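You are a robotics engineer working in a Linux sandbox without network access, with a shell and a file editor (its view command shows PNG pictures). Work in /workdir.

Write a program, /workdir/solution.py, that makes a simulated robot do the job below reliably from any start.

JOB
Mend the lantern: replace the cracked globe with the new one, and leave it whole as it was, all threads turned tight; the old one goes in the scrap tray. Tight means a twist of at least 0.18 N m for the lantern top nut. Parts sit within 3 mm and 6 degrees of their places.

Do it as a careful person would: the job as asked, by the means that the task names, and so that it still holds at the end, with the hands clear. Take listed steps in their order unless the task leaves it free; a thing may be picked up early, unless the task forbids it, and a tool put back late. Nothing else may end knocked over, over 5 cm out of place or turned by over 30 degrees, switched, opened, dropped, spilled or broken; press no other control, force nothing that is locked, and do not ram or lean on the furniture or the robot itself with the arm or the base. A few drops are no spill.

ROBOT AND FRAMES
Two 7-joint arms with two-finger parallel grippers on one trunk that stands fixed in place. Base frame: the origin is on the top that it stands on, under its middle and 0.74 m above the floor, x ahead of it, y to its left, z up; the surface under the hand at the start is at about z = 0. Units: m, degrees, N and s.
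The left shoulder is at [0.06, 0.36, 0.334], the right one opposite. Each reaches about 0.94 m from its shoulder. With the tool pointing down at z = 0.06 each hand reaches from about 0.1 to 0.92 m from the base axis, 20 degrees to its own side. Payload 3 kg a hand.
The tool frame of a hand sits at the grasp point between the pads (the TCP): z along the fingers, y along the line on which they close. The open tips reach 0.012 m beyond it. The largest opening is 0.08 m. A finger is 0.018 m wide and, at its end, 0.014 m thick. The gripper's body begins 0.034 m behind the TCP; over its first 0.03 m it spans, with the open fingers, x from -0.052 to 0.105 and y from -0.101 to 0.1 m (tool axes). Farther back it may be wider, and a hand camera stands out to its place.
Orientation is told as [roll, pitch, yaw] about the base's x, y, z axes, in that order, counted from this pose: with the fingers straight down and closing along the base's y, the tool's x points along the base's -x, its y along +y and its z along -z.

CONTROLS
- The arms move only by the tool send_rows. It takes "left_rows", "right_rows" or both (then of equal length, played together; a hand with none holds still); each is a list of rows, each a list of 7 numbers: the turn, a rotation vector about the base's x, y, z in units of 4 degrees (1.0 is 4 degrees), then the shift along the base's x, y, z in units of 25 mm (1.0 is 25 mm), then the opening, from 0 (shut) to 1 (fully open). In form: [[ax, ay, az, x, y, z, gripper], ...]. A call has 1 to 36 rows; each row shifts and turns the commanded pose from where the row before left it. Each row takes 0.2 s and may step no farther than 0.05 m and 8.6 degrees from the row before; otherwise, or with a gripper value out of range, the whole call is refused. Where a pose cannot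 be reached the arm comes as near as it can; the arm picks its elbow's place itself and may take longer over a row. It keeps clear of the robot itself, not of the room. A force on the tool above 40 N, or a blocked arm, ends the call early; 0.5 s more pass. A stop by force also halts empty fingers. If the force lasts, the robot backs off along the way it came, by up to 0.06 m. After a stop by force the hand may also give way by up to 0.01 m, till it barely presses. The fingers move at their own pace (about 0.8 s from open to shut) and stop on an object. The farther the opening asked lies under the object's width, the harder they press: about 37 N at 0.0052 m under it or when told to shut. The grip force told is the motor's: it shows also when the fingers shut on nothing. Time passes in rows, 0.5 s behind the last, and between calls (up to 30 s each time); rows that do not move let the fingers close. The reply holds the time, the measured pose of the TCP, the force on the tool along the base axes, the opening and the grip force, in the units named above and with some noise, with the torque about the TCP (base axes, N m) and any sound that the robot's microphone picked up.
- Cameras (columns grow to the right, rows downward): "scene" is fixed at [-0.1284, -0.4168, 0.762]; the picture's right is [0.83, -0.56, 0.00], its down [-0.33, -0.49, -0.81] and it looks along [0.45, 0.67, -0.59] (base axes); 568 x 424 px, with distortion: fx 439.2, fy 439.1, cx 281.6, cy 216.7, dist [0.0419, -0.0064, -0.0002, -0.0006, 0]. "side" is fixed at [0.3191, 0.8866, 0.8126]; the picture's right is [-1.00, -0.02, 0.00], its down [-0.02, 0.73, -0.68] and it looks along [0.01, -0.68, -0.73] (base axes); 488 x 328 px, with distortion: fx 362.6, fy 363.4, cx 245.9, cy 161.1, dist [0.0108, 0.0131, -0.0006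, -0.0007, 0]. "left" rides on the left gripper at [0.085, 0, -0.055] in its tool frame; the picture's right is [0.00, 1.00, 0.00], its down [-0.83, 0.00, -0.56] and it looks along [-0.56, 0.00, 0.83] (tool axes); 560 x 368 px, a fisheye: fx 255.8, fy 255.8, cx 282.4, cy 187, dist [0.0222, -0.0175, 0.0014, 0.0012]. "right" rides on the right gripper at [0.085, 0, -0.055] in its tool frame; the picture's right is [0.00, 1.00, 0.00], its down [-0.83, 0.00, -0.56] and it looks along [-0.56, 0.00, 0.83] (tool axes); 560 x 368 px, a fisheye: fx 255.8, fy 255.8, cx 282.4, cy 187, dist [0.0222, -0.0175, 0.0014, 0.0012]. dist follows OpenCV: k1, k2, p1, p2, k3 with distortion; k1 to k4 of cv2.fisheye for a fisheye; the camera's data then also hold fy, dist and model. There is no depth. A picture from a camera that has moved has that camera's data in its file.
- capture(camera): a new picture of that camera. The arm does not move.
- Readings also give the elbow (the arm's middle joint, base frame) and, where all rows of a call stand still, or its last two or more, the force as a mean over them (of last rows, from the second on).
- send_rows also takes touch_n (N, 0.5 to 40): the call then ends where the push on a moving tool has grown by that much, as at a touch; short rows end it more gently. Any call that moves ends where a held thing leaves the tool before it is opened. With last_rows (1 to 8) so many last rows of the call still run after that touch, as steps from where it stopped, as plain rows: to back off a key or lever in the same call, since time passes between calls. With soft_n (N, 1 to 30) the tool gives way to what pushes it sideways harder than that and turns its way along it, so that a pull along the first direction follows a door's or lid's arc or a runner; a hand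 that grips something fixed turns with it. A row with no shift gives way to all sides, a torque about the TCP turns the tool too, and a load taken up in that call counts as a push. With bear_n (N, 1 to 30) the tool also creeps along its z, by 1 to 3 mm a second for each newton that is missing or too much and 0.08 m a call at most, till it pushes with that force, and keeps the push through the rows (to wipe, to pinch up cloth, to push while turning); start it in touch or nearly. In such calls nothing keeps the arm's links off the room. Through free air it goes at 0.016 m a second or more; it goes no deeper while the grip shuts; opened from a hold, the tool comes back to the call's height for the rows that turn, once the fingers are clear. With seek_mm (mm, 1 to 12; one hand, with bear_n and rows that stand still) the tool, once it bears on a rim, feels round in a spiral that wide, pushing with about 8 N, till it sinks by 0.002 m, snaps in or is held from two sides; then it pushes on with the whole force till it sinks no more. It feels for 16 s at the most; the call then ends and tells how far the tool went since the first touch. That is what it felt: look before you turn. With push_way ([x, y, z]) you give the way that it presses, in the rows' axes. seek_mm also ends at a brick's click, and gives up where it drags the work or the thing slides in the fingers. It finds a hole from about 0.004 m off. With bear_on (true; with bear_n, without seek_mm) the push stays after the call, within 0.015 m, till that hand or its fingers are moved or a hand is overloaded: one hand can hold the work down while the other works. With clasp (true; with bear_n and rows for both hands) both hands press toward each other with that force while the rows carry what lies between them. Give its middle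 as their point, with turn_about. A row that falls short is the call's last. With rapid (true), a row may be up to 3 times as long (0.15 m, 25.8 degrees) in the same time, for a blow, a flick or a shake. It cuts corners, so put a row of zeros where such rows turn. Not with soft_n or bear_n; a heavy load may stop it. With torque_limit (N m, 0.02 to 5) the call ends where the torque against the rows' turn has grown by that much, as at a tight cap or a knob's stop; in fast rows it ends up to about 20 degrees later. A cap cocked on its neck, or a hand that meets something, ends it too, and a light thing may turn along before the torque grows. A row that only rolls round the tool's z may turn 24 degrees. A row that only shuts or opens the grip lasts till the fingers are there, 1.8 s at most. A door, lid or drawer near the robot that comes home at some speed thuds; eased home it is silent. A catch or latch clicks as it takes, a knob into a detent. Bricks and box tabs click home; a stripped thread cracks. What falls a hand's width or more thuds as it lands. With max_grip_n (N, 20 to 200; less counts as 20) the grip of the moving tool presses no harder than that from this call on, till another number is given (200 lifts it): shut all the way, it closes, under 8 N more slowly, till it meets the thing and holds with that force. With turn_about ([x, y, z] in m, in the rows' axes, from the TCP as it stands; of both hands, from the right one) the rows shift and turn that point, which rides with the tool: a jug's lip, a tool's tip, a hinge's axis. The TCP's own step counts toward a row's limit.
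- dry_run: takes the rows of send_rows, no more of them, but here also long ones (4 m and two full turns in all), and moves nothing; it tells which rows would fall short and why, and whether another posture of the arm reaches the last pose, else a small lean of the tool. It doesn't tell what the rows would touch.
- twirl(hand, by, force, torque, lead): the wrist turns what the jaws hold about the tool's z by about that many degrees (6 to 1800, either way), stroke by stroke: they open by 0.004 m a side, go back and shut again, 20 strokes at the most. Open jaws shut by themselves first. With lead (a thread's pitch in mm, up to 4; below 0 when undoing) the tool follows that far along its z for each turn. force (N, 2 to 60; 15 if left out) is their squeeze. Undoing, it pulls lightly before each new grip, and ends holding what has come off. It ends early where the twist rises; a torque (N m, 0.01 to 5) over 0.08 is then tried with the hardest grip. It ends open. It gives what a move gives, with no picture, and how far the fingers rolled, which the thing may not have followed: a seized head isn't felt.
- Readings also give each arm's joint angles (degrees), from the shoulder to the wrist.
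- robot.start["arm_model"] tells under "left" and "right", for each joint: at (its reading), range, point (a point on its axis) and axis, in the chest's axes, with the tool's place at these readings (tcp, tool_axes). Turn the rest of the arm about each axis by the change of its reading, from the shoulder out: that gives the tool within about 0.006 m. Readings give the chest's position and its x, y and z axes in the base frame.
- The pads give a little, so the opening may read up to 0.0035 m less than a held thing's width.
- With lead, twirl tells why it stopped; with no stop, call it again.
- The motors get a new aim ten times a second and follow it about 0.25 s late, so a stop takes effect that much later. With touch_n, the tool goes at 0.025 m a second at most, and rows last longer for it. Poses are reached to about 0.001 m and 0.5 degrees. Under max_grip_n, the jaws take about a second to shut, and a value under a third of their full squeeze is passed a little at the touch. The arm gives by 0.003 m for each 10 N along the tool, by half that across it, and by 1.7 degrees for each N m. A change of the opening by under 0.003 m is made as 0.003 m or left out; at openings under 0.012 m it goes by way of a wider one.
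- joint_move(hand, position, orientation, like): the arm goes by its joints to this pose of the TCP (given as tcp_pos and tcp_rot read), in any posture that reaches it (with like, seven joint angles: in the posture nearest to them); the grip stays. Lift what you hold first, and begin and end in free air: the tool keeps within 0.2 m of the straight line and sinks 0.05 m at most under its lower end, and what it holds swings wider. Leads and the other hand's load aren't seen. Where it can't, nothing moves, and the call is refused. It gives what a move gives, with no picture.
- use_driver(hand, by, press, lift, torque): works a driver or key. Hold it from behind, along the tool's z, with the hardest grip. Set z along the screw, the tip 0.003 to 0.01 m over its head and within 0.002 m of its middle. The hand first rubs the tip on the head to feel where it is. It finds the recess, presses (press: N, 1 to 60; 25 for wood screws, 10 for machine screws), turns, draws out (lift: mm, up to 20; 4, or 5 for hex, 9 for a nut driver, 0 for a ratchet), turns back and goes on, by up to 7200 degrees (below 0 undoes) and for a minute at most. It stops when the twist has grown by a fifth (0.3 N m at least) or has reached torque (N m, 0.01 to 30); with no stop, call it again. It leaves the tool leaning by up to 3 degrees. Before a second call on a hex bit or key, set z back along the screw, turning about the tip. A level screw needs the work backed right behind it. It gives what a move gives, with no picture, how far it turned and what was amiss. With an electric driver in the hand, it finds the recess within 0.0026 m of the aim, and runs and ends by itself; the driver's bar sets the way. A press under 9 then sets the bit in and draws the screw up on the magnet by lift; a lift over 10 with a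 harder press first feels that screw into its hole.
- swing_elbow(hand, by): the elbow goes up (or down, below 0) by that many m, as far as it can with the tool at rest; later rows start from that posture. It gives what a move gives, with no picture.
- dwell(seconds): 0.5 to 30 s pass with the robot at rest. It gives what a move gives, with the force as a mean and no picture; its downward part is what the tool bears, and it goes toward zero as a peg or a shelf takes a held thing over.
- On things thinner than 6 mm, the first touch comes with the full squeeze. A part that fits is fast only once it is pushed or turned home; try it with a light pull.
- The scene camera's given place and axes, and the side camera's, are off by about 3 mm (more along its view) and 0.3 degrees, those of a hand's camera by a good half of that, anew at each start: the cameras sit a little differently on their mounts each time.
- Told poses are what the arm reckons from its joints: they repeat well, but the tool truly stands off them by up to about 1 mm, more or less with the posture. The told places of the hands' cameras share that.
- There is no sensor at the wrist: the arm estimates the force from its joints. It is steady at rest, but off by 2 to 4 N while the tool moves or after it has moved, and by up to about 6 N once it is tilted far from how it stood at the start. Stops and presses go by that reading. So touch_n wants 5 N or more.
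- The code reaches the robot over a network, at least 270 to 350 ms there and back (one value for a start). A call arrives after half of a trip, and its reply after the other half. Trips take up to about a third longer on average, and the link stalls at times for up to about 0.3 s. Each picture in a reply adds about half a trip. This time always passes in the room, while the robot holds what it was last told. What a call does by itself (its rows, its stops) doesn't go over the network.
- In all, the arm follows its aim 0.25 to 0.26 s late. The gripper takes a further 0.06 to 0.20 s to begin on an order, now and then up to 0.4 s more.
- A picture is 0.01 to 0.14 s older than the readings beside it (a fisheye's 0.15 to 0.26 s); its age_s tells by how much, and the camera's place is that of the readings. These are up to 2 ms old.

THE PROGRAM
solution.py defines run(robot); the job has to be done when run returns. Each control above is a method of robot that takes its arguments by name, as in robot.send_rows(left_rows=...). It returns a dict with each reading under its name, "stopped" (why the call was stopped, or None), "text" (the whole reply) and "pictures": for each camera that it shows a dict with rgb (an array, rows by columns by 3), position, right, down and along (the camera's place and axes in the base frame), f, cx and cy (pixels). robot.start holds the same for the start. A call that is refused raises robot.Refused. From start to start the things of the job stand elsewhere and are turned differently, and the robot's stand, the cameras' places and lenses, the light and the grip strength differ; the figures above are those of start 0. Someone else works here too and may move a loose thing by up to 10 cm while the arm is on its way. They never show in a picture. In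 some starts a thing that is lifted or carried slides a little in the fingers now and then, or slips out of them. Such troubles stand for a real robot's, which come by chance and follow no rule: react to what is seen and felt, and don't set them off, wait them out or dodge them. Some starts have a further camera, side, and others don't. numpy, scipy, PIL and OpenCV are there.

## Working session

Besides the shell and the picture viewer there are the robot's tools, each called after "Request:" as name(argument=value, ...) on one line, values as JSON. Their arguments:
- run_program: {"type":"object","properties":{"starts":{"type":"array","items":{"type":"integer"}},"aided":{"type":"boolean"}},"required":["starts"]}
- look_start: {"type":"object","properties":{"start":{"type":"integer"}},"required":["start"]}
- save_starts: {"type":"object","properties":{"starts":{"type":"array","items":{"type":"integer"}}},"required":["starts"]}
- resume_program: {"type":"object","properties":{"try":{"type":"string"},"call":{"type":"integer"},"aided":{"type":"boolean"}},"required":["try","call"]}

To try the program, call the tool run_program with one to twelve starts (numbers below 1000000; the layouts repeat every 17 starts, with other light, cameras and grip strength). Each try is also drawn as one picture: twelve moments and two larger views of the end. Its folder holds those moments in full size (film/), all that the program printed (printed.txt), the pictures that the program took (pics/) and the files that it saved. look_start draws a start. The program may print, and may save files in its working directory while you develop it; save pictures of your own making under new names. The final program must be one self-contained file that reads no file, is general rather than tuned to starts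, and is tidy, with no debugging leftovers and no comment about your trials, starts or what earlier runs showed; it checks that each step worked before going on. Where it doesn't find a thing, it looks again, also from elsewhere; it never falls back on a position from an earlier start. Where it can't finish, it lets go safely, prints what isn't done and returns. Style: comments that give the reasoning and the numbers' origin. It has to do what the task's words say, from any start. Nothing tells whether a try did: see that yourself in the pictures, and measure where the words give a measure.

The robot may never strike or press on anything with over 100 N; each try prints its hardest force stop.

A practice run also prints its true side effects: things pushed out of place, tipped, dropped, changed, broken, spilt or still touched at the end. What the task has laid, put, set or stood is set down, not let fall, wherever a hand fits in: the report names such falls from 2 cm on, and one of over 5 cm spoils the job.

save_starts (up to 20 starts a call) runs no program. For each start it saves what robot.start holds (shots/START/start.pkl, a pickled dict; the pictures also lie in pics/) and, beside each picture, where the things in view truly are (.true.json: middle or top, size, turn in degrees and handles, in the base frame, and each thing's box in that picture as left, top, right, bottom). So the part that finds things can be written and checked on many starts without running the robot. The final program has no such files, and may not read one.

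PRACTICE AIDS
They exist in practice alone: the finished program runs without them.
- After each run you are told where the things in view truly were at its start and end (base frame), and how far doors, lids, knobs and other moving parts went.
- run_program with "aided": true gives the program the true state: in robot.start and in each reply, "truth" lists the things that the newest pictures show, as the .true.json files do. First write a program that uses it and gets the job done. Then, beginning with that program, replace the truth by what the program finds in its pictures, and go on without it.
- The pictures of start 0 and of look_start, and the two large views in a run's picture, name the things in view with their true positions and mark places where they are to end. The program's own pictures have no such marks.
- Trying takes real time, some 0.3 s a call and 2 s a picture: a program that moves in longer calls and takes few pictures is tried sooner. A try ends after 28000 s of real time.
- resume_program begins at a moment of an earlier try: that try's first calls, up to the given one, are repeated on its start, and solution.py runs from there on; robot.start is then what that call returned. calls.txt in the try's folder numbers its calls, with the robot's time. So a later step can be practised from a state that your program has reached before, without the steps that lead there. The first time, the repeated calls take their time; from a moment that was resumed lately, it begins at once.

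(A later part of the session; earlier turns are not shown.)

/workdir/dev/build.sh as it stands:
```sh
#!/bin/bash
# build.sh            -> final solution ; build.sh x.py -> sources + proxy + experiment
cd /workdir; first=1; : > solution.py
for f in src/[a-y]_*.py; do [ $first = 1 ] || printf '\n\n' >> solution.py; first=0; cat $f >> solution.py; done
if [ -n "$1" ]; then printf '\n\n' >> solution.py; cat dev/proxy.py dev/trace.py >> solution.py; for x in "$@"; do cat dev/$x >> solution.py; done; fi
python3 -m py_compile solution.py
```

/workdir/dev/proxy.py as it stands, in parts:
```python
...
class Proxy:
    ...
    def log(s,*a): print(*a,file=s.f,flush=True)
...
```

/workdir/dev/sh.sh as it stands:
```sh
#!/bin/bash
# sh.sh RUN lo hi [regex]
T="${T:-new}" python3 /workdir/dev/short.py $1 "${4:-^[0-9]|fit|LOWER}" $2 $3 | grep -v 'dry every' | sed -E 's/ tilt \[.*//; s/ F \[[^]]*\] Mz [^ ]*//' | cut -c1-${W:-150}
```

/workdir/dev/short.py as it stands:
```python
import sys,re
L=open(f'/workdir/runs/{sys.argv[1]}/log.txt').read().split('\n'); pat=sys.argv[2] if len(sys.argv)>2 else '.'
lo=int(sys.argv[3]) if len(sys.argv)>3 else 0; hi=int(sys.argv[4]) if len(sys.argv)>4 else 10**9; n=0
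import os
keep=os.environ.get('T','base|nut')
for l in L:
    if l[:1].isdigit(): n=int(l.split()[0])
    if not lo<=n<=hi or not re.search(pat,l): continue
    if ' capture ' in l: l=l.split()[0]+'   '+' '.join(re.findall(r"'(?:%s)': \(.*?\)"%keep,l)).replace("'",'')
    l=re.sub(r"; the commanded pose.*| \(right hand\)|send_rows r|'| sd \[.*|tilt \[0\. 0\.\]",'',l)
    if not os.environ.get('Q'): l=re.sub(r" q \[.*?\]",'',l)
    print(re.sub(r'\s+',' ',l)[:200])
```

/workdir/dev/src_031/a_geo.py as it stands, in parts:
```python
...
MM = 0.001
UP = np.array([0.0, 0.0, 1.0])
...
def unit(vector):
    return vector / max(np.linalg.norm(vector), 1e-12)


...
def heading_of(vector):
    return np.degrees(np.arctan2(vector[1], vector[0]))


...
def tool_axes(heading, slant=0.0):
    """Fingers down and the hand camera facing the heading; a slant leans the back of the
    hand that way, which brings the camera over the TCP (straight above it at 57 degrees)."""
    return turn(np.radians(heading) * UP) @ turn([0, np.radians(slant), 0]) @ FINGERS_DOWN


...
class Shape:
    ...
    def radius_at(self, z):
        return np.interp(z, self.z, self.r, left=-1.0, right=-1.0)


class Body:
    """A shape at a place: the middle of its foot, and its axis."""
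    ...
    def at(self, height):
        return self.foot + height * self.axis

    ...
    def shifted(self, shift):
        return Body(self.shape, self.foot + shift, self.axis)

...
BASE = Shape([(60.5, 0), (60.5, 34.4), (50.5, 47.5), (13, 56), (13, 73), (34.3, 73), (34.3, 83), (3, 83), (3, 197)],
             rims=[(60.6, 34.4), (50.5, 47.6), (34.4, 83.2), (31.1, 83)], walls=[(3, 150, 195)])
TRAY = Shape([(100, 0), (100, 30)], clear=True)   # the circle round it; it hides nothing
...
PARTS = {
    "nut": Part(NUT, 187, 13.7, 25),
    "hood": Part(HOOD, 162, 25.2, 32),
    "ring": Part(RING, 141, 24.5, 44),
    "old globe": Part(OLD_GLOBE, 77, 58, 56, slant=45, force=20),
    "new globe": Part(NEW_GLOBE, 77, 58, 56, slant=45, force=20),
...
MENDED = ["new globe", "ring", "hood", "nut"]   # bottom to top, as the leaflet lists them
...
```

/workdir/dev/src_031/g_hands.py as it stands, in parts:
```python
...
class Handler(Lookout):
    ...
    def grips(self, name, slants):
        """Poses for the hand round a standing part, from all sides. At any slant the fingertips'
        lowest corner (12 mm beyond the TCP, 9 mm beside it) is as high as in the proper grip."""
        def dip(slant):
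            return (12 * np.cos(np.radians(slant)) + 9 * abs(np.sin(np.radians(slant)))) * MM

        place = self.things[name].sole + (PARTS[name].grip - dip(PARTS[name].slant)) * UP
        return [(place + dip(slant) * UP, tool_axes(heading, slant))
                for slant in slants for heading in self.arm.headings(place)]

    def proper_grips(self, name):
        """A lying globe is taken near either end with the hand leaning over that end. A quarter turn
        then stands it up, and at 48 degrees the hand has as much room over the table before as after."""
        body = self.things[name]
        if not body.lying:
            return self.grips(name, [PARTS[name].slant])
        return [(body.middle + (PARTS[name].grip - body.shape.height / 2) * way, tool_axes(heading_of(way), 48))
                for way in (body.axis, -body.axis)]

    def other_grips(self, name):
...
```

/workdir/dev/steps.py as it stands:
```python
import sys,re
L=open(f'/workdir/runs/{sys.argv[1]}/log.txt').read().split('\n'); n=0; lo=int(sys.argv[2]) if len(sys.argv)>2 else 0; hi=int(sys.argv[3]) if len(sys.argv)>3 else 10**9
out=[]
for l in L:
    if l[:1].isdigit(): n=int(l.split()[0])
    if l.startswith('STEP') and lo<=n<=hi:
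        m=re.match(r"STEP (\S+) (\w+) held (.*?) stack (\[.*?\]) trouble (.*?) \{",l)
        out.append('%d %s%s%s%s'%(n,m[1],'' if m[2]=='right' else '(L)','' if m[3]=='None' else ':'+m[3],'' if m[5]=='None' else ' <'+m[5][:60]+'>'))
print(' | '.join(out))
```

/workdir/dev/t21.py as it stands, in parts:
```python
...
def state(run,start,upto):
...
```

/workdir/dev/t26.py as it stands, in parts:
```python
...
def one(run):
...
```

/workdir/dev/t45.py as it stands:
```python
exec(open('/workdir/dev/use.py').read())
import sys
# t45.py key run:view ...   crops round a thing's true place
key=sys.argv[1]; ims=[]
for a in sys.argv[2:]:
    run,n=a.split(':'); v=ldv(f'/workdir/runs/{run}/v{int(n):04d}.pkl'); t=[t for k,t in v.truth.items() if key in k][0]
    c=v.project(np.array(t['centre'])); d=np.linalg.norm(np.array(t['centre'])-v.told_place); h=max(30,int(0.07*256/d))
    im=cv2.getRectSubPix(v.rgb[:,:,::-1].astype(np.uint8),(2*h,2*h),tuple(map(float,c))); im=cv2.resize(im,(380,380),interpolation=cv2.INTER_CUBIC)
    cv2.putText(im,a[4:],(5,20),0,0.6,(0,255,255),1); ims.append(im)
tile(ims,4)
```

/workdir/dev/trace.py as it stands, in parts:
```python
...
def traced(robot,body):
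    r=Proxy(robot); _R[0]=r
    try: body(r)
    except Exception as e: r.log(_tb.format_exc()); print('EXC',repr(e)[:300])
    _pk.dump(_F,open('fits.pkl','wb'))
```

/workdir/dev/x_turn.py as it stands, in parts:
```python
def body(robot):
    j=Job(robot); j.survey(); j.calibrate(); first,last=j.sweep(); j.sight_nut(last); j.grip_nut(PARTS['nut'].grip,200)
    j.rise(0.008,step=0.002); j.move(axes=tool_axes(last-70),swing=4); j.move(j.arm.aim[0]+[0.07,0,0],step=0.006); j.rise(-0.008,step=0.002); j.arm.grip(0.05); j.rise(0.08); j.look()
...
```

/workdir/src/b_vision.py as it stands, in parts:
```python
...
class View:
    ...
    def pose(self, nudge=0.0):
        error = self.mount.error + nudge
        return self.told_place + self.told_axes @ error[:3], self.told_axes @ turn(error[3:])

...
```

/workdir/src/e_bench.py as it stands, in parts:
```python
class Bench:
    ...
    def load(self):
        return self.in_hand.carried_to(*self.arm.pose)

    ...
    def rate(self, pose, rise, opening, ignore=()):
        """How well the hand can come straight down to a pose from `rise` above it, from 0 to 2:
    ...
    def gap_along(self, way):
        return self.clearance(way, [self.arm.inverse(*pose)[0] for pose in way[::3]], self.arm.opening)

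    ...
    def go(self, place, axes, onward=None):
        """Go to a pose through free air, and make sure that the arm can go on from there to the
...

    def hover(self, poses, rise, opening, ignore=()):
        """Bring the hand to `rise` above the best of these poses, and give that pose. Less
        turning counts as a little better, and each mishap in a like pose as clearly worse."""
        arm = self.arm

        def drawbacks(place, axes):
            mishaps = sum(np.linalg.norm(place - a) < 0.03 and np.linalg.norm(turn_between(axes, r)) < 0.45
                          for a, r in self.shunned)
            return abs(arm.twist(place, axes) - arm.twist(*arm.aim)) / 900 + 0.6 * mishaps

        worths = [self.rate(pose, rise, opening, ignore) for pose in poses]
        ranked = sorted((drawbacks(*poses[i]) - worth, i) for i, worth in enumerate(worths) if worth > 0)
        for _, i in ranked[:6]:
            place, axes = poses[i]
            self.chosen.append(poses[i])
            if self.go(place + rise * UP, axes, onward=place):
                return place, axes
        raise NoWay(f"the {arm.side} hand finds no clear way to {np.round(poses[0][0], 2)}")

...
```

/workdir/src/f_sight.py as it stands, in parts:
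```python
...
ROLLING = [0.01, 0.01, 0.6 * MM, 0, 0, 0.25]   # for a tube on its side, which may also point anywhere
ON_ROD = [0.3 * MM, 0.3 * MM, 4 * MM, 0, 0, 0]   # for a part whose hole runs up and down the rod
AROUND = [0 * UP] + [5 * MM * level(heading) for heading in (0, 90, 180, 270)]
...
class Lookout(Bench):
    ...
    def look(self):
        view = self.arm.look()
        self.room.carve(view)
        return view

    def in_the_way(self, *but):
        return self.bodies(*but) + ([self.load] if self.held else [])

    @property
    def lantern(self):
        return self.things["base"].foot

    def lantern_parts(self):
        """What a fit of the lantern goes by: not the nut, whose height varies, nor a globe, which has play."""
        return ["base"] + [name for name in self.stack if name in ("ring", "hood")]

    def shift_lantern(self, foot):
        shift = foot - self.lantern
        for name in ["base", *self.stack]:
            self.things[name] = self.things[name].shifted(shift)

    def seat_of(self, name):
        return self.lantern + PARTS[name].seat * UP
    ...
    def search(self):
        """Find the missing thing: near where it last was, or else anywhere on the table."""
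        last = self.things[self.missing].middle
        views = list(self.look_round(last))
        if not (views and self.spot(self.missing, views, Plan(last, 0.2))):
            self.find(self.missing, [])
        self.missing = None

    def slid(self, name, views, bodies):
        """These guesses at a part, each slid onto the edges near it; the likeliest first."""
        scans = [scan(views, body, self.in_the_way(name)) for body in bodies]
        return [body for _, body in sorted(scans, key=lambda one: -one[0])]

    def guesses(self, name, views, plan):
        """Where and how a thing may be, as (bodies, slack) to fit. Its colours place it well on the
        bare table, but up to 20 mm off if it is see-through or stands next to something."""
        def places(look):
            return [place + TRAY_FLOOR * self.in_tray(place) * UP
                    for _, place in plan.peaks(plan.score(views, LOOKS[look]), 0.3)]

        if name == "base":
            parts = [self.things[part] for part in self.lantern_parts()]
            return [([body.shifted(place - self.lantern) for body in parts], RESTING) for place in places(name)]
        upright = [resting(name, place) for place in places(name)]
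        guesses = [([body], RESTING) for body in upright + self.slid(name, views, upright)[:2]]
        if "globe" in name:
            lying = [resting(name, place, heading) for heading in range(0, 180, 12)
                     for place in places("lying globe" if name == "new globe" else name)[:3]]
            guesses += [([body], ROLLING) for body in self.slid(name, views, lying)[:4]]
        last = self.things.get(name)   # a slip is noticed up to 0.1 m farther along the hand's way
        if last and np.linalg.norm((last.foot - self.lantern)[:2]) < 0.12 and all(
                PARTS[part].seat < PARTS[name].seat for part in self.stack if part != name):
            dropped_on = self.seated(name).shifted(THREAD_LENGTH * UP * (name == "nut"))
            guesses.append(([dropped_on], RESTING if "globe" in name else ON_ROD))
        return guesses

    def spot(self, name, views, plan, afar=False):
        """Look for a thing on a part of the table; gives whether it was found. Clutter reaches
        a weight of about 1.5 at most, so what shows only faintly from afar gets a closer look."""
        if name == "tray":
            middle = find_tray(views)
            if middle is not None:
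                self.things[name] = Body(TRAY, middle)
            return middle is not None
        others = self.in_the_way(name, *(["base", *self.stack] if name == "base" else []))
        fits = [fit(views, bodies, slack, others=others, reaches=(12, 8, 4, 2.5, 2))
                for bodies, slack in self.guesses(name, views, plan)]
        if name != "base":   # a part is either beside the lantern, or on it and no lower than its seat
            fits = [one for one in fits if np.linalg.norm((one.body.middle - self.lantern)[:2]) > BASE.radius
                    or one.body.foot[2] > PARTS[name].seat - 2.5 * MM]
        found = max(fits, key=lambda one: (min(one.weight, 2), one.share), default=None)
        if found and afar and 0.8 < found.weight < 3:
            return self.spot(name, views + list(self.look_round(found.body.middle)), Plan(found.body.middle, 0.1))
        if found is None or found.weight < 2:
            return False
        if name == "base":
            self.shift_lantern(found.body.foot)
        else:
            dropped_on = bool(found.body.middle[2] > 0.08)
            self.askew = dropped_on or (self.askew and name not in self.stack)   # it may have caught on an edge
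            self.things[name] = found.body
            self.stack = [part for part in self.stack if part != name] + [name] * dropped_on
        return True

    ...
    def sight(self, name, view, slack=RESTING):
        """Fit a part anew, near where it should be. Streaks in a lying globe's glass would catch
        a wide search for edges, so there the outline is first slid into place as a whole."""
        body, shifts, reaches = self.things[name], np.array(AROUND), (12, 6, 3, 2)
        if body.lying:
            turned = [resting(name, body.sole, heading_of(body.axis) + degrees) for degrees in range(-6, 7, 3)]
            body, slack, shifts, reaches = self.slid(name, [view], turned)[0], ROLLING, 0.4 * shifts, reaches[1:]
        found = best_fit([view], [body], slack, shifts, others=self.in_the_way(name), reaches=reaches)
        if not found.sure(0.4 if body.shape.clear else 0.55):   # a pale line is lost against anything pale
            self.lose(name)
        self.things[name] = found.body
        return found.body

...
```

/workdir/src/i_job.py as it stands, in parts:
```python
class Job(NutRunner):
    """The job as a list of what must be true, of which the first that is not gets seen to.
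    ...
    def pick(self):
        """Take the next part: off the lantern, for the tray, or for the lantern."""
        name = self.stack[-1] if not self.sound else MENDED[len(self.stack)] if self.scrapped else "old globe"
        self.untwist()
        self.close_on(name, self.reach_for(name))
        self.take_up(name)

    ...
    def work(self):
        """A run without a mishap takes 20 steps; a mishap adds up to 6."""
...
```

```bash
cd /workdir; cat > dev/t46.py <<'E'
import glob,re,ast,numpy as np
for d in sorted(glob.glob('/workdir/runs/0[23]*')):
    try: L=open(d+'/log.txt').read().split('\n')
    except: continue
    for i,l in enumerate(L):
        m=re.search(r"trouble Unfinished\('the (.*?) slipped out",l)
        if not(m and l.startswith('STEP')): continue
        th=ast.literal_eval(l[l.index('{'):]); base=np.array(th['base'])
        step=[x for x in L[:i] if x.startswith('STEP')][-1].split()[1]
        mv=[x for x in L[:i] if re.match(r'\d+ t[\d.]+ send_rows',x)][-2:]
        P=[np.array(ast.literal_eval(re.search(r'\[[^\]]*\]',x)[0]))*1e3 for x in mv]
        key={'old globe':'cra','new globe':'new'}.get(m[1],m[1]); after=''
        for x in L[i:]:
            if ' capture ' in x:
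                t=ast.literal_eval(x[x.index('{'):]); k=[k for k in t if k==key or (key=='cra' and k not in('new',) and len(k)==3 and k!='nut')]
                if k: after=t[k[0]]; break
        print(d[-12:],mv[-1].split()[0],step,m[1],'from r%d z%d'%(np.linalg.norm((P[0]-base)[:2]),P[0][2]),'to r%d z%d'%(np.linalg.norm((P[1]-base)[:2]),P[1][2]),'| after',after and ('r%d z%d tilt %s'%(np.linalg.norm(np.array(after[:2])-base[:2]),after[2],after[4])))
E
python3 dev/t46.py
```

```text
/023_start45 533 put_aside nut from r179 z152 to r178 z153 | after r178 z7 tilt 0
/028_start46 507 pick new globe from r290 z45 to r291 z75 | after r296 z28 tilt 90
/028_start52 376 seat ring from r158 z244 to r14 z244 | after r236 z11 tilt 0
/028_start58 423 seat hood from r384 z57 to r384 z170 | after r373 z13 tilt 0
/030_start71 270 pick hood from r0 z186 to r0 z237 | after r0 z175 tilt 0
/030_start72 388 pick old globe from r0 z135 to r1 z184 | after r2 z112 tilt 0
/030_start97 588 pick nut from r187 z13 to r187 z44 | after r188 z7 tilt 0
/031_start72 300 take_nut_off nut from r0 z213 to r0 z242 | after r1 z199 tilt 0
/031_start72 358 pick hood from r0 z188 to r0 z227 | after r2 z175 tilt 0
/031_start87 404 pick old globe from r0 z136 to r0 z217 | after r1 z112 tilt 0
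/031_start87 505 seat ring from r376 z57 to r375 z64 | after r368 z11 tilt 0
/031_start87 589 seat nut from r452 z46 to r452 z53 | after r450 z7 tilt 0
/031_start96 396 put_aside new globe from r98 z88 to r97 z201 | after r15898 z-60745 tilt 99
032_start204 410 pick ring from r151 z25 to r151 z49 | after r151 z11 tilt 0
032_start212 300 pick hood from r0 z188 to r0 z237 | after r1 z175 tilt 0
/032_start94 355 pick hood from r0 z187 to r0 z210 | after r1 z175 tilt 0
034_start214 434 seat ring from r357 z56 to r357 z155 | after r347 z11 tilt 0
034_start217 308 pick hood from r0 z187 to r0 z243 | after r0 z175 tilt 0
034_start217 347 put_aside hood from r449 z244 to r449 z56 | after r452 z13 tilt 0
034_start220 289 put_aside hood from r0 z243 to r182 z243 | after r142 z20 tilt 11
034_start220 433 seat ring from r355 z56 to r355 z216 | after r348 z11 tilt 180
034_start223 500 seat hood from r484 z245 to r242 z245 | after r285 z19 tilt 168
```

```bash
cd /workdir; cat > dev/t47.py <<'E'
import glob,re,ast,numpy as np
# things that moved while not being handled
for d in sorted(glob.glob('/workdir/runs/0[23]*')):
    try: L=open(d+'/log.txt').read().split('\n')
    except: continue
    last={}; step=''; out=[]; held=set()
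    for l in L:
        if l.startswith('STEP'):
            m=re.match(r"STEP (\S+) (\w+) held (.*?) stack",l); step=m[1]+':'+m[3]
            if m[3]!='None':
                k={'old globe':'cra','new globe':'new'}.get(m[3],m[3]); last.pop(k,None); held={k}
            else: held=set()
        if ' capture ' in l and '{' in l:
            t=ast.literal_eval(l[l.index('{'):])
            for k,v in t.items():
                if k in held: continue
                if k in last and np.hypot(v[0]-last[k][0],v[1]-last[k][1])>25: out.append('%s %s@%s %dmm'%(l.split()[0],k,step,np.hypot(v[0]-last[k][0],v[1]-last[k][1])))
                last[k]=v
    if out: print(d[-12:],out[:6])
E
python3 dev/t47.py; grep -m3 capture runs/034_start220/log.txt | cut -c1-400
```

```text
/020_start14 ['359 ring@pick:None 54mm']
s/020_start3 ['414 ring@pick:None 80mm']
/025_start34 ['669 cra@inspect:None 30mm']
/028_start58 ['339 new@pick:None 67mm']
/028_start60 ['475 hood@pick:None 52mm']
/028_start62 ['403 ring@pick:None 51mm']
/029_start52 ['393 hood@pick:None 80mm']
/029_start56 ['411 ring@pick:None 57mm']
/029_start59 ['492 ring@pick:None 75mm']
/029_start68 ['754 cra@inspect:None 30mm']
/029_start70 ['374 hood@pick:None 56mm']
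/030_start61 ['441 hood@pick:None 55mm']
/030_start73 ['378 cra@pick:None 64mm']
/030_start79 ['468 nut@pick:None 69mm']
/030_start82 ['449 ring@pick:None 79mm']
/030_start97 ['614 nut@pick:None 72mm']
/031_start89 ['543 hood@pick:None 52mm']
/031_start94 ['508 new@pick:None 84mm']
032_start206 ['408 new@pick:None 100mm']
032_start209 ['432 hood@pick:None 80mm']
033_start205 ['78 base@ 71mm', '78 ring@ 71mm', '78 hood@ 71mm', '78 nut@ 71mm', '78 cra@ 71mm']
034_start215 ['404 ring@pick:None 91mm']
034_start223 ['511 cra@search:None 25mm']
034_start224 ['669 cra@inspect:None 29mm']
5 capture left {'base': (319, 116, 99, -140, 0), 'new': (410, 209, 35, -98, 0), 'hood': (319, 116, 174, -140, 0), 'nut': (319, 116, 193, -140, 0), 'cra': (319, 116, 112, -140, 0)}
13 capture right {'base': (319, 116, 99, -140, 0), 'new': (410, 209, 35, -98, 0), 'hood': (319, 116, 174, -140, 0), 'nut': (319, 116, 193, -140, 0), 'cra': (319, 116, 112, -140, 0), 'tray': (320, -210, 15, -90, 0)}
17 capture right {'base': (319, 116, 99, -140, 0), 'new': (410, 209, 35, -98, 0), 'hood': (319, 116, 174, -140, 0), 'nut': (319, 116, 193, -140, 0), 'cra': (319, 116, 112, -140, 0), 'tray': (320, -210, 15, -90, 0)}
```

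```bash
cd /workdir; cat dev/t26.py; python3 dev/steps.py 034_start220 | fold -w 200; python3 dev/steps.py 034_start223 | fold -w 200;  T='hood|nut' dev/sh.sh 034_start220 289 312 'capture|fit'
```

```text
exec(open('/workdir/dev/t21.py').read().split("if __name__")[0])
import sys,time
KEY={'nut':'lantern top nut','hood':'lantern hood','ring':None,'new globe':'new globe','old globe':None,'base':'gas lantern base'}
def side(f):
    d=pickle.load(open(f,'rb')); s=d['state']; return min(('left','right'),key=lambda h:np.linalg.norm(np.array(s[h+'_tcp_pos'])-d['pic']['position']))
def one(run):
    L=open(f'/workdir/runs/{run}/log.txt').read().split('\n'); F=pickle.load(open(f'/workdir/runs/{run}/fits.pkl','rb')); out=[]
    n=0; cur=None; name=None; jobs=[]
    for l in L:
        if l[:1].isdigit():
            n=int(l.split()[0])
            if cur is not None and ' capture ' in l: cur[2].append(n)
        if l.startswith('STEP'):
            m=re.search(r"Unfinished\('the (.*?) (is not where|slipped)",l)
            if m: name=m[1]
            cur=None
            if l.split()[1]=='search': cur=[name,n,[],l]; jobs.append(cur)
    for name,n,vs,l in [x for x in jobs if x[2]]:
        m=re.match(r"STEP (\S+) (\w+) held (.*?) stack (\[.*?\]) trouble (.*?) (\{.*)",l)
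        j=Job(FakeRobot(pickle.load(open('/workdir/shots/0/start.pkl','rb'))))
        j.stack=ast.literal_eval(m[4]); j.things={k:Body({'base':BASE,'tray':TRAY}.get(k) or PARTS[k].shape,np.array(f)*MM) for k,f in ast.literal_eval(m[6]).items()}
        mt=Mount(); mt.error=[f for f in F if f['views'] and f['views'][0]==vs[0]][0]['mount']
        V=[ldv(f'/workdir/runs/{run}/v{k:04d}.pkl',mt,m[2]) for k in vs[:4]]; t=time.time()
        last=j.things[name].middle; ok=j.spot(name,V,Plan(last,0.2)); T=V[-1].truth
        key=[k for k in T if {'old globe':'cracked','base':'base'}.get(name,name) in k and (name!='new globe' or 'new' in k)][0]
        out.append('%s %d %s was %s -> %s %s true %s %.0fs'%(run,n,name,(last[:2]*1e3).round(),ok,(j.things[name].middle*1e3).round(),T[key]['centre'],time.time()-t))
    return '\n'.join(out)
if __name__=='__main__':
    from multiprocessing import Pool
    runs=[r.split('/')[-2] for r in sorted(glob.glob('/workdir/runs/%s_start*/fits.pkl'%sys.argv[1]))]
    with Pool(2) as p: print(*[x for x in p.map(one,runs) if x],sep='\n')
0 survey(L) | 25 calibrate | 61 find_new_globe | 61 take_nut_off | 264 put_aside:nut | 275 pick | 286 put_aside:hood | 289 back_off <Unfinished('the hood slipped out of the fingers')> | 292 search | 3
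50 pick | 361 put_aside:ring | 372 pick | 385 scrap:old globe | 396 pick | 408 seat:new globe | 420 pick | 431 seat:ring | 433 back_off <Unfinished('the ring slipped out of the fingers')> | 436 search
 | 453 pick | 459 back_off <Unfinished('the ring is not where it was')> | 462 search | 481 pick | 487 back_off <Unfinished('the ring is not where it was')> | 490 search | 509 pick | 515 back_off <Unfi
nished('the ring is not where it was')> | 518 search | 537 pick | 543 back_off <Unfinished('the ring is not where it was')> | 546 search | 565 pick
0 survey(L) | 26 calibrate | 64 find_new_globe | 64 take_nut_off | 83 back_off <Unfinished('the hand was stopped: the force on the tool pass> | 86 take_nut_off | 316 put_aside:nut | 329 pick | 341 put
_aside:hood | 352 pick | 363 put_aside:ring | 374 pick | 387 scrap:old globe | 398 pick | 426 put_aside:new globe | 438 pick | 450 seat:new globe | 462 pick | 473 seat:ring | 485 pick | 496 seat:hood 
| 500 back_off <Unfinished('the hood slipped out of the fingers')> | 503 search | 561 back_off <NoWay('the hood is nowhere to be seen')> | 561 change_arms | 567 calibrate(L) | 588 search(L) | 638 back
_off(L) <NoWay('the hood is nowhere to be seen')> | 638 change_arms(L) | 644 search | 697 back_off <NoWay('the hood is nowhere to be seen')> | 697 change_arms | 703 search(L) | 755 back_off(L) <NoWay(
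'the hood is nowhere to be seen')> | 755 change_arms(L) | 761 search
297 hood: (408, 5, 20, -166, 11) nut: (438, -23, 7, -104, 0)
301 hood: (408, 5, 20, -166, 11) nut: (438, -23, 7, -104, 0)
305 hood: (408, 5, 20, -166, 11) nut: (438, -23, 7, -104, 0)
309 hood: (408, 5, 20, -166, 11) nut: (438, -23, 7, -104, 0)
 fit [HOOD] dof 3 share 0.43 415 at [407. 5.82 2.01] d [-1.52 4.03 2.01] 
 fit [HOOD] dof 3 share 1.00 6 at [329.99 104.53 -0.06] d [-3.54 2.74 -0.06] 
 fit [HOOD] dof 3 share 0.73 11 at [332.19 125.63 -0.01] d [-3.84 -1.17 -0.01] 
 fit [HOOD] dof 3 share 0.20 365 at [607.44 57.13 -0.21] d [ 1.42 -2.17 -0.21] 
 fit [HOOD] dof 3 share 0.47 416 at [406.8 6.21 2.55] d [1.27 1.41 2.55] 
 fit [HOOD] dof 3 share 1.00 3 at [326.11 101.13 -0.01] d [-1.41 2.34 -0.01] 
```

```bash
cd /workdir; grep -h ' capture ' runs/034_start220/log.txt | awk '$1>436' | cut -c1-10 | tr '\n' ' '; echo; grep -h ' capture ' runs/034_start223/log.txt | awk '$1>500' | cut -c1-10 | tr '\n' ' '
```

```text
441 captur 445 captur 449 captur 453 captur 459 captur 469 captur 473 captur 477 captur 481 captur 487 captur 497 captur 501 captur 505 captur 509 captur 515 captur 525 captur 529 captur 533 captur 537 captur 543 captur 553 captur 557 captur 561 captur 565 captur 571 captur 
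511 captur 516 captur 523 captur 528 captur 535 captur 539 captur 543 captur 547 captur 551 captur 555 captur 561 captur 574 captur 581 captur 588 captur 595 captur 599 captur 603 captur 607 captur 612 captur 616 captur 620 captur 624 captur 628 captur 632 captur 638 captur 651 captur 656 captur 660 captur 664 captur 671 captur 675 captur 679 captur 683 captur 687 captur 691 captur 697 captur 711 captur 715 captur 719 captur 723 captur 728 captur 732 captur 736 captur 740 captur 744 captur 748 captur 755 captur 768 captur 772 captur 779 captur 784 captur 791 captur 795 captur 799 captur 803 captur 807 captur 811 captur 817 captur 
```

```bash
cd /workdir; python3 dev/t45.py hood 034_start220:297 034_start220:305 034_start223:511 034_start223:516 034_start223:523 034_start223:528; cp dev/a.png dev/c.png; python3 dev/t45.py ring 034_start220:441 034_start220:449 034_start220:459 034_start220:431; python3 - <<'E'
import cv2,numpy as np
a=cv2.imread('/workdir/dev/a.png'); c=cv2.imread('/workdir/dev/c.png'); print(a.shape,c.shape)
E
```

```text
(760, 1520, 3) (760, 1520, 3)Traceback (most recent call last):
  File "/workdir/dev/t45.py", line 6, in <module>
    run,n=a.split(':'); v=ldv(f'/workdir/runs/{run}/v{int(n):04d}.pkl'); t=[t for k,t in v.truth.items() if key in k][0]
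                          ~~~^^^^^^^^^^^^^^^^^^^^^^^^^^^^^^^^^^^^^^^^^^
  File "<string>", line 7, in ldv
FileNotFoundError: [Errno 2] No such file or directory: '/workdir/runs/034_start220/v0431.pkl'
```

View /workdir/dev/c.png

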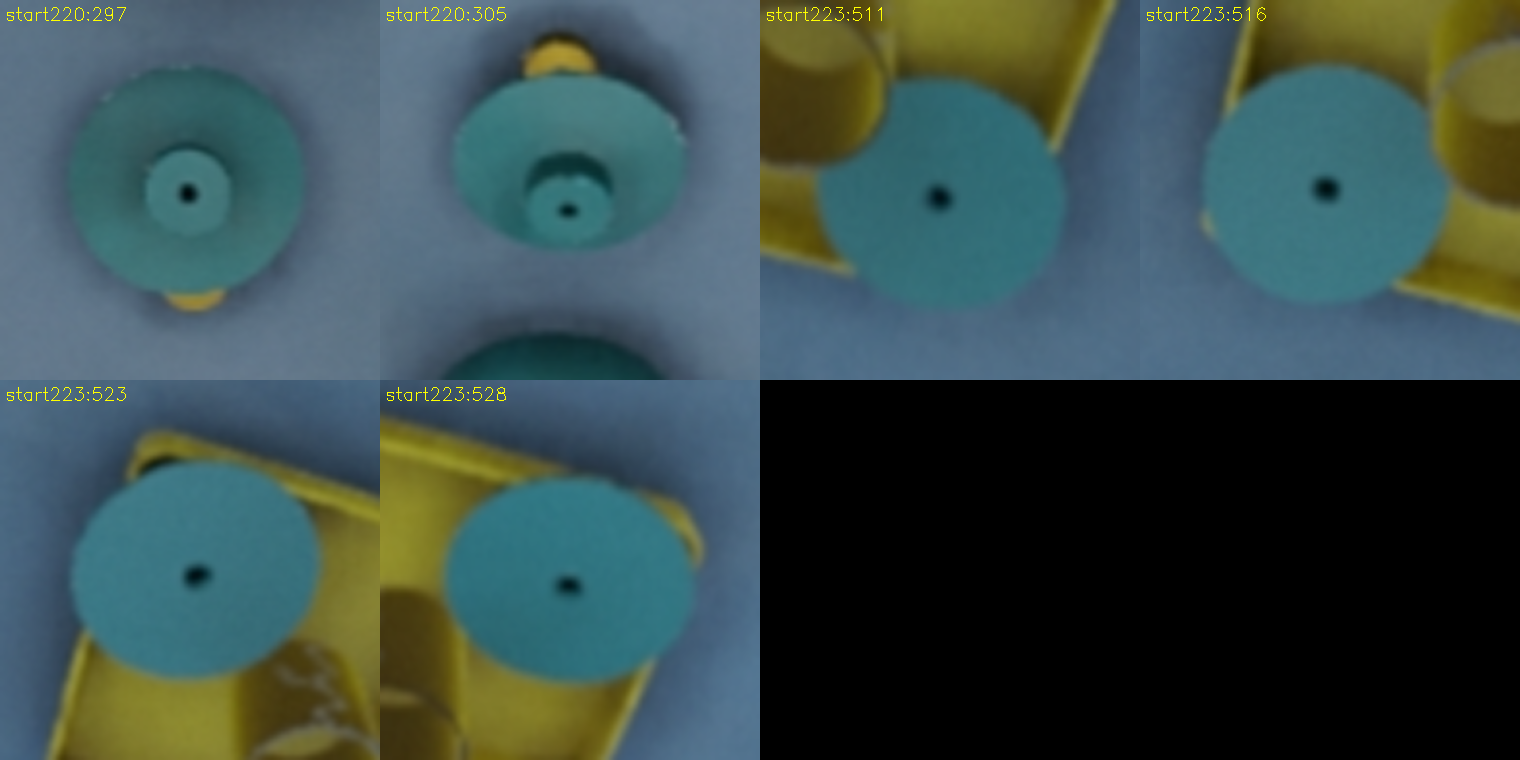

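```bash
cd /workdir; cp -r src dev/src_034; python3 - <<'E'
import re
def sub(f,a,b):
    s=open(f).read(); assert s.count(a)==1,(f,a,s.count(a)); open(f,'w').write(s.replace(a,b))
sub('src/e_bench.py','''    def hover(self, poses, rise, opening, ignore=()):''','''    def keep_low(self, goal):
        """A load should not have farther to fall than it must. So it is carried and turned low, by way
        of a stop as near as may be beside the higher end of its way, and changes height only there."""
        (low, _), (high, axes) = sorted([self.arm.aim, goal], key=lambda pose: pose[0][2])
        way, rise = (low - high) * [1, 1, 0], high[2] - low[2]
        for distance in np.arange(0.12, np.linalg.norm(way) - 0.03, 0.02):
            stop = high + distance * unit(way) - rise * UP, axes
            if rise > 0.08 and self.gap_along([stop]) > 0.022 and self.rate(stop, rise, self.arm.opening) > 1:
                self.go(*stop)
                break

    def hover(self, poses, rise, opening, ignore=()):''')
sub('src/e_bench.py','''            self.chosen.append(poses[i])
''','''            self.chosen.append(poses[i])
            if self.held:
                self.keep_low((place + rise * UP, axes))
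''')
sub('src/a_geo.py','''    @property
    def sole(self):''','''    @property
    def propped(self):
        """Whether it rests with one side on something else."""
        return 4 < self.lean <= 45

    @property
    def sole(self):''')
sub('src/f_sight.py','''ON_ROD =''','''PROPPED = [0.01, 0.01, 8 * MM, 0.25, 0.25, 0]   # for a flat part that has fallen onto something
ON_ROD =''')
sub('src/f_sight.py','''            guesses += [([body], ROLLING) for body in self.slid(name, views, lying)[:4]]
''','''            guesses += [([body], ROLLING) for body in self.slid(name, views, lying)[:4]]
        elif name != "nut":
            guesses += [([body.shifted(height * UP)], PROPPED) for body in upright[:2] for height in (6 * MM, 18 * MM)]
''')
E
cat > dev/t48.py <<'E'
exec(open('/workdir/dev/t26.py').read().split("if __name__")[0])
_f=fit
def fit(*a,**k):
    f=_f(*a,**k); print('   ',int(np.count_nonzero(a[2])),'%.2f'%f.share,f.count,'w %.1f'%f.weight,(f.body.middle*1e3).round(1),'lean %.1f'%f.body.lean); return f
for r in sys.argv[1:]: print(one(r))
E
python3 dev/t48.py 034_start220 034_start214 028_start58 2>&1 | head -120
```

```text
Traceback (most recent call last):
  File "/workdir/dev/t48.py", line 1, in <module>
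    exec(open('/workdir/dev/t26.py').read().split("if __name__")[0])
    ~~~~^^^^^^^^^^^^^^^^^^^^^^^^^^^^^^^^^^^^^^^^^^^^^^^^^^^^^^^^^^^^
  File "<string>", line 1
    exec(open('/workdir/dev/t21.py').read().split("
                                                  ^
SyntaxError: unterminated string literal (detected at line 1)
```

```bash
cd /workdir; sed -i '1s/.*/exec(open("\/workdir\/dev\/t26.py").read().rsplit("if __name__",1)[0])/' dev/t48.py; python3 dev/t48.py 034_start220 034_start214 028_start58 2>&1 | awk '$3>40 || !/^   /' | head -70
```

```text
    3 0.44 415 w 0.8 [407.    5.8  14.5] lean 0.0
    3 0.17 369 w -4.4 [606.9  55.2  12.4] lean 0.0
    3 0.47 416 w 1.4 [406.8   6.2  15. ] lean 0.0
    5 0.91 440 w 10.7 [407.6   4.9  18. ] lean 10.3
    5 0.91 440 w 10.7 [407.6   4.9  18.1] lean 10.3
    3 0.63 343 w 4.3 [ 534.5 -157.4   12.4] lean 0.0
    3 0.30 305 w -1.7 [583.    8.4  10.2] lean 0.0
    3 0.18 146 w -2.6 [725.6   2.6  10.3] lean 0.0
    3 0.17 265 w -3.7 [677.    8.5  10.5] lean 0.0
    3 0.63 343 w 4.3 [ 534.5 -157.4   12.4] lean 0.0
    3 0.32 304 w -1.5 [584.5   6.   10.3] lean 0.0
    5 0.66 343 w 4.8 [ 534.5 -157.4   13.6] lean 1.1
    5 0.66 343 w 4.8 [ 534.5 -157.4   13.7] lean 1.1
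    5 0.29 299 w -1.8 [585.4  13.    8.5] lean 37.8
    5 0.31 301 w -1.5 [582.    7.1  22.6] lean 35.9
    3 0.63 344 w 4.2 [ 534.2 -157.4   12.6] lean 0.0
    3 0.28 304 w -2.1 [582.3   8.3  10.4] lean 0.0
    3 0.20 196 w -2.8 [720.8  12.4  10.4] lean 0.0
    3 0.14 290 w -4.5 [668.4   9.9  10.3] lean 0.0
    3 0.63 344 w 4.2 [ 534.2 -157.4   12.6] lean 0.0
    3 0.28 305 w -2.1 [586.7   6.3  10.5] lean 0.0
    5 0.67 344 w 5.0 [ 534.2 -157.4   13.6] lean 0.5
    5 0.67 344 w 5.0 [ 534.2 -157.4   13.6] lean 0.5
    5 0.32 302 w -1.4 [584.   10.4  13.2] lean 44.5
    5 0.36 306 w -0.7 [578.1   9.2  19. ] lean 32.0
    3 0.65 344 w 4.7 [ 534.3 -157.6   12.5] lean 0.0
    3 0.30 305 w -1.8 [578.1   8.8  10.3] lean 0.0
    3 0.19 203 w -3.0 [715.9  12.4  10.4] lean 0.0
    3 0.26 306 w -2.5 [600.    2.9  10.4] lean 0.0
    3 0.65 344 w 4.7 [ 534.3 -157.6   12.5] lean 0.0
    3 0.32 304 w -1.4 [582.5   8.   10.5] lean 0.0
    5 0.66 344 w 4.9 [ 534.3 -157.6   13.5] lean 0.1
    5 0.66 344 w 4.9 [ 534.3 -157.6   13.6] lean 0.1
    5 0.33 301 w -1.3 [583.8  10.5  12.3] lean 47.1
    5 0.31 306 w -1.5 [580.8   9.8  22.9] lean 42.2
    3 0.64 344 w 4.5 [ 534.2 -157.5   12.4] lean 0.0
    3 0.28 304 w -2.1 [581.3   9.   10.4] lean 0.0
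    3 0.17 196 w -3.2 [722.    9.1  10.4] lean 0.0
    3 0.13 295 w -4.6 [663.4  10.3  10.5] lean 0.0
    3 0.64 344 w 4.5 [ 534.2 -157.5   12.4] lean 0.0
    3 0.34 305 w -1.0 [584.7   8.1  10.3] lean 0.0
    5 0.65 344 w 4.7 [ 534.2 -157.5   13.4] lean 0.7
    5 0.65 344 w 4.7 [ 534.3 -157.5   13.4] lean 0.7
    5 0.34 300 w -1.0 [584.6  10.7  11.8] lean 42.2
    5 0.29 302 w -1.9 [581.6   7.8  21. ] lean 38.9
    3 0.64 344 w 4.5 [ 534.3 -157.6   12.6] lean 0.0
    3 0.31 304 w -1.6 [582.9   8.3  10.5] lean 0.0
    3 0.17 199 w -3.3 [719.4  12.9  10.4] lean 0.0
    3 0.28 305 w -2.2 [599.2   3.1  10.5] lean 0.0
    3 0.64 344 w 4.5 [ 534.3 -157.6   12.6] lean 0.0
    3 0.31 304 w -1.5 [584.6   8.   10.4] lean 0.0
    5 0.65 344 w 4.6 [ 534.3 -157.6   13.6] lean 0.1
    5 0.65 344 w 4.6 [ 534.3 -157.6   13.6] lean 0.1
    5 0.34 299 w -1.1 [584.4  10.6  11.7] lean 43.7
    5 0.32 305 w -1.3 [580.3   9.2  19.1] lean 35.3
034_start220 292 hood was [431. -28.] -> True [408.   5.  18.] true [0.408, 0.005, 0.02] 1s
034_start220 436 ring was [ 538. -164.] -> True [ 535. -157.   14.] true [0.535, -0.157, 0.011] 1s
034_start220 462 ring was [ 534. -157.] -> True [ 534. -157.   14.] true [0.535, -0.157, 0.011] 1s
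034_start220 490 ring was [ 534. -157.] -> True [ 534. -158.   14.] true [0.535, -0.157, 0.011] 1s
034_start220 518 ring was [ 534. -158.] -> True [ 534. -158.   13.] true [0.535, -0.157, 0.011] 1s
034_start220 546 ring was [ 534. -158.] -> True [ 534. -158.   14.] true [0.535, -0.157, 0.011] 1s
    3 0.91 342 w 9.4 [ 477.8 -166.6    8.4] lean 0.0
    3 0.91 342 w 9.4 [ 477.8 -166.6    8.4] lean 0.0
    3 0.30 345 w -1.9 [ 488.  -168.9   10.8] lean 0.0
    3 0.37 345 w -0.6 [ 468.6 -163.8   10.6] lean 0.0
    3 0.91 342 w 9.4 [ 477.8 -166.6    8.4] lean 0.0
    3 0.91 342 w 9.4 [ 477.8 -166.6    8.4] lean 0.0
    5 0.92 342 w 9.5 [ 477.8 -166.6    7.6] lean 0.3
    5 0.92 342 w 9.5 [ 477.8 -166.6    7.6] lean 0.3
    5 0.37 323 w -0.6 [ 478.5 -164.2   10.7] lean 25.7
```

```bash
cd /workdir; python3 - <<'E'
def sub(f,a,b):
    s=open(f).read(); assert s.count(a)==1,(f,a,s.count(a)); open(f,'w').write(s.replace(a,b))
sub('src/f_sight.py','''        fits = [fit(views, bodies, slack, others=others, reaches=(12, 8, 4, 2.5, 2))
                for bodies, slack in self.guesses(name, views, plan)]
''','''        fits = []
        for bodies, slack in self.guesses(name, views, plan):
            one = fit(views, bodies, slack, others=others, reaches=(12, 8, 4, 2.5, 2))
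            if one.body.propped == (slack is PROPPED):   # what comes out level is fitted better as resting
                fits.append(one)
''')
sub('src/f_sight.py','''        body, shifts, reaches = self.things[name], np.array(AROUND), (12, 6, 3, 2)
        if body.lying:
''','''        body, shifts, reaches = self.things[name], np.array(AROUND), (12, 6, 3, 2)
        if body.propped:
            slack = np.multiply(PROPPED, 0.2)   # one picture tells its height and lean less well than four did
        elif body.lying:
''')
sub('src/g_hands.py','''        place = self.things[name].sole + (PARTS[name].grip - dip(PARTS[name].slant)) * UP
''','''        body, height = self.things[name], PARTS[name].grip - dip(PARTS[name].slant)
        place = body.at(height) + body.shape.radius_at(height) * np.sin(np.radians(body.lean)) * UP
''')
sub('src/i_job.py','''        """Take the next part: off the lantern, for the tray, or for the lantern."""
        name = self.stack[-1] if not self.sound else MENDED[len(self.stack)] if self.scrapped else "old globe"
''','''        """Take the next part: off the lantern, for the tray, or for the lantern; but first any that
        has fallen onto something else."""
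        name = self.stack[-1] if not self.sound else MENDED[len(self.stack)] if self.scrapped else "old globe"
        name = next((other for other, body in self.things.items() if body.propped), name)
''')
E
grep -n "grips(" src/*.py
```

```text
src/g_hands.py:34:    def grips(self, name, slants):
src/g_hands.py:45:    def proper_grips(self, name):
src/g_hands.py:50:            return self.grips(name, [PARTS[name].slant])
src/g_hands.py:54:    def other_grips(self, name):
src/g_hands.py:58:            return self.grips(name, {-25, -12, 0, 15, 30, 45} - {PARTS[name].slant})
src/i_job.py:64:            return self.look_over(name, self.proper_grips(name))
src/i_job.py:68:            return self.look_over(name, self.proper_grips(name))
src/i_job.py:73:        return self.look_over(name, self.other_grips(name))
src/i_job.py:97:        self.look_over("old globe", self.grips("old globe", [0, 25, 45]))
```

```bash
cd /workdir; python3 - <<'E'
def sub(f,a,b):
    s=open(f).read(); assert s.count(a)==1,(f,a,s.count(a)); open(f,'w').write(s.replace(a,b))
sub('src/g_hands.py','''        """A lying globe is taken near either end with the hand leaning over that end. A quarter turn
        then stands it up, and at 48 degrees the hand has as much room over the table before as after."""
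        body = self.things[name]
        if not body.lying:
            return self.grips(name, [PARTS[name].slant])
        return [(body.middle + (PARTS[name].grip - body.shape.height / 2) * way, tool_axes(heading_of(way), 48))
                for way in (body.axis, -body.axis)]
''','''        """A propped part is taken along its axis. A lying globe is taken near either end with the hand
        leaning over that end: a quarter turn then stands it up, and at 48 degrees the hand has as much
        room over the table before as after."""
        body, grip = self.things[name], PARTS[name].grip
        if body.propped:
            return [(body.at(grip), tool_axes(heading_of(side * body.axis), side * body.lean)) for side in (1, -1)]
        if body.lying:
            return [(body.middle + (grip - body.shape.height / 2) * way, tool_axes(heading_of(way), 48))
                    for way in (body.axis, -body.axis)]
        return self.grips(name, [PARTS[name].slant])
''')
E
python3 dev/lint.py; cat dev/x_turn.py; ls dev/*.py | tr '\n' ' '; grep -n "resume" -r dev/*.py | head
```

```text
def body(robot):
    j=Job(robot); j.survey(); j.calibrate(); first,last=j.sweep(); j.sight_nut(last); j.grip_nut(PARTS['nut'].grip,200)
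    j.rise(0.008,step=0.002); j.move(axes=tool_axes(last-70),swing=4); j.move(j.arm.aim[0]+[0.07,0,0],step=0.006); j.rise(-0.008,step=0.002); j.arm.grip(0.05); j.rise(0.08); j.look()
def run(robot):
    traced(robot,body)
dev/armmodel.py dev/cam.py dev/data.py dev/e1.py dev/e10.py dev/e11.py dev/e12.py dev/e13.py dev/e14.py dev/e15.py dev/e16.py dev/e2.py dev/e3.py dev/e4.py dev/e5.py dev/e6.py dev/e7.py dev/e8.py dev/e8x.py dev/e9.py dev/f_job_old.py dev/full.py dev/kin.py dev/lib0.py dev/lint.py dev/mont.py dev/moves.py dev/nutlog.py dev/proxy.py dev/short.py dev/st.py dev/steps.py dev/t1.py dev/t10.py dev/t11.py dev/t12.py dev/t13.py dev/t14.py dev/t15.py dev/t16.py dev/t17.py dev/t18.py dev/t19.py dev/t2.py dev/t20.py dev/t21.py dev/t22.py dev/t23.py dev/t24.py dev/t25.py dev/t26.py dev/t27.py dev/t28.py dev/t29.py dev/t3.py dev/t30.py dev/t31.py dev/t32.py dev/t33.py dev/t34.py dev/t4.py dev/t40.py dev/t41.py dev/t42.py dev/t43.py dev/t44.py dev/t45.py dev/t46.py dev/t47.py dev/t48.py dev/t5.py dev/t6.py dev/t7.py dev/t8.py dev/t9.py dev/trace.py dev/use.py dev/x_turn.py 
```

```bash
cd /workdir; cat > dev/mkres.py <<'E'
# mkres.py RUN CALL -> dev/x_state.py : rebuilds the Job's state at the first STEP logged at that call
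exec(open('/workdir/dev/t21.py').read().rsplit("if __name__",1)[0])
import sys,zlib,base64
run,call=sys.argv[1],int(sys.argv[2]); start=int(run.split('start')[1])
j=state(run,start,call)
for n in ('base','tray','new globe'): pass
st=pickle.load(open(f'/workdir/shots/{start%17}/start.pkl','rb'))
F=pickle.load(open(f'/workdir/runs/{run}/fits.pkl','rb')); m=[f for f in F if f['views'] and f['views'][0] and f['views'][0]<=call][-1]['mount']
keep={k:v for k,v in st.items() if k in('arm_model','chest position','chest axes')}
D=dict(keep=keep,side=j.arm.side,stack=j.stack,things={n:b.foot.tolist() for n,b in j.things.items()},mount=m.tolist(),readings={k:v for k,v in j.arm.readings.items() if k.startswith(('left_','right_'))},room=base64.b64encode(zlib.compress(np.packbits(j.room.solid).tobytes())).decode())
import json
open('/workdir/dev/x_state.py','w').write('import json,zlib,base64\n_D=json.loads(%r)\n'%json.dumps(D,default=lambda a:np.asarray(a).tolist())+'''
def restore(robot):
    robot.start={**_D['readings'],**_D['keep'],**robot.start}
    j=Job(robot)
    if j.arm.side!=_D['side']: j.arm,j.other=j.other,j.arm
    j.stack=_D['stack']; j.things={n:Body({'base':BASE,'tray':TRAY}.get(n) or PARTS[n].shape,f) for n,f in _D['things'].items()}
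    j.arm.mount.error=np.array(_D['mount']); j.arm.mount.known=True; j.overview=[1]; j.arm.idle_torques=[0.0]; j.arm.asked=j.arm.opening
    j.room.solid=np.unpackbits(np.frombuffer(zlib.decompress(base64.b64decode(_D['room'])),np.uint8)).reshape(j.room.solid.shape).astype(bool)
    return j
''')
print(D['stack'],D['things'])
E
python3 dev/mkres.py 034_start220 292; sed -n 285,295p runs/034_start220/calls.txt | cut -c1-150; cat > dev/x_prop.py <<'E'
def body(robot):
    j=restore(robot); j.missing='hood'; j.work(); print('done')
def run(robot):
    traced(robot,body)
E
dev/build.sh x_state.py x_prop.py; python3 -c "
import pickle
a=pickle.load(open('/workdir/shots/16/start.pkl','rb')); print(a['chest position'], a['arm_model']['right']['at'])"; T=hood dev/sh.sh 034_start220 288 293
```

```text
['old globe', 'ring'] {'base': [0.31789999999999996, 0.116, 0.0007], 'old globe': [0.31789999999999996, 0.116, 0.0777], 'ring': [0.31789999999999996, 0.116, 0.1417], 'tray': [0.3187, -0.2112, 0.0], 'new globe': [0.4088, 0.2069, 0.0003], 'nut': [0.4379, -0.0234, 0.0004], 'hood': [0.431, -0.0282, 0.0]}
285 474.9 s capture
286 478.1 s send_rows
287 478.7 s dry_run
288 479.1 s dry_run
289 481.0 s send_rows
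290 482.2 s send_rows
291 483.5 s send_rows
292 485.2 s send_rows
293 485.6 s dry_run
294 486.9 s send_rows
295 487.3 s dry_run
[0.0, -0.0, 0.334] [16.4, -6.79, 19.18, 108.95, 2.27, 77.49, 34.99]
289 t481.0 11 [0.4308, -0.0274, 0.2437] [0.5, -0.1, -3.6] w 0.0 21.8 heard: thud | stopped in row 6: the held thing left the tool
290 t482.2 1 [0.4307, -0.0273, 0.2436] [0.4, -0.1, -3.6] w 0.0 22.1 
291 t483.5 1 [0.4307, -0.0273, 0.2435] [0.4, -0.1, -3.6] w 0.016 0.0 
292 t485.2 4 [0.4306, -0.0273, 0.2734] [0.4, -0.1, -3.6] w 0.016 0.1 
```

Request:
resume_program(try="034_start220", call=292, aided=true)

```text
start 220: the program ran to its end; ended at 1273 s after 521 calls; force stops 0; side effects: none; picture: runs/035_start220/film.png
truly, at the start (base frame, m): gas lantern base middle [0.319, 0.116, 0.099], turned -140.0 degrees; new globe middle [0.41, 0.209, 0.035], turned -98.0 degrees; lantern hood middle [0.319, 0.116, 0.174], turned -140.0 degrees; lantern top nut middle [0.319, 0.116, 0.193], turned -140.0 degrees; cracked globe middle [0.319, 0.116, 0.112], turned -140.0 degrees; scrap tray top [0.32, -0.21, 0.004], turned -90.0 degrees; leaflet middle [0.666, 0.193, 0.133], turned -92.0 degrees
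truly, at the end (base frame, m): gas lantern base middle [0.318, 0.119, 0.099], turned -146.0 degrees; new globe middle [0.318, 0.119, 0.112], turned -164.0 degrees; lantern hood middle [0.318, 0.12, 0.174], turned 178.0 degrees; lantern top nut middle [0.318, 0.119, 0.193], turned -114.0 degrees; cracked globe middle [0.319, -0.211, 0.039], turned -170.0 degrees; scrap tray top [0.32, -0.21, 0.004], turned -90.0 degrees; leaflet middle [0.666, 0.193, 0.133], turned -92.0 degrees; scrap tray middle [0.32, -0.21, 0.015], turned -90.0 degrees
Trying again: the new globe slipped out of the fingers.
The nut is tight: it stood a twist of 0.38 and then of 0.31 N m.
done
```

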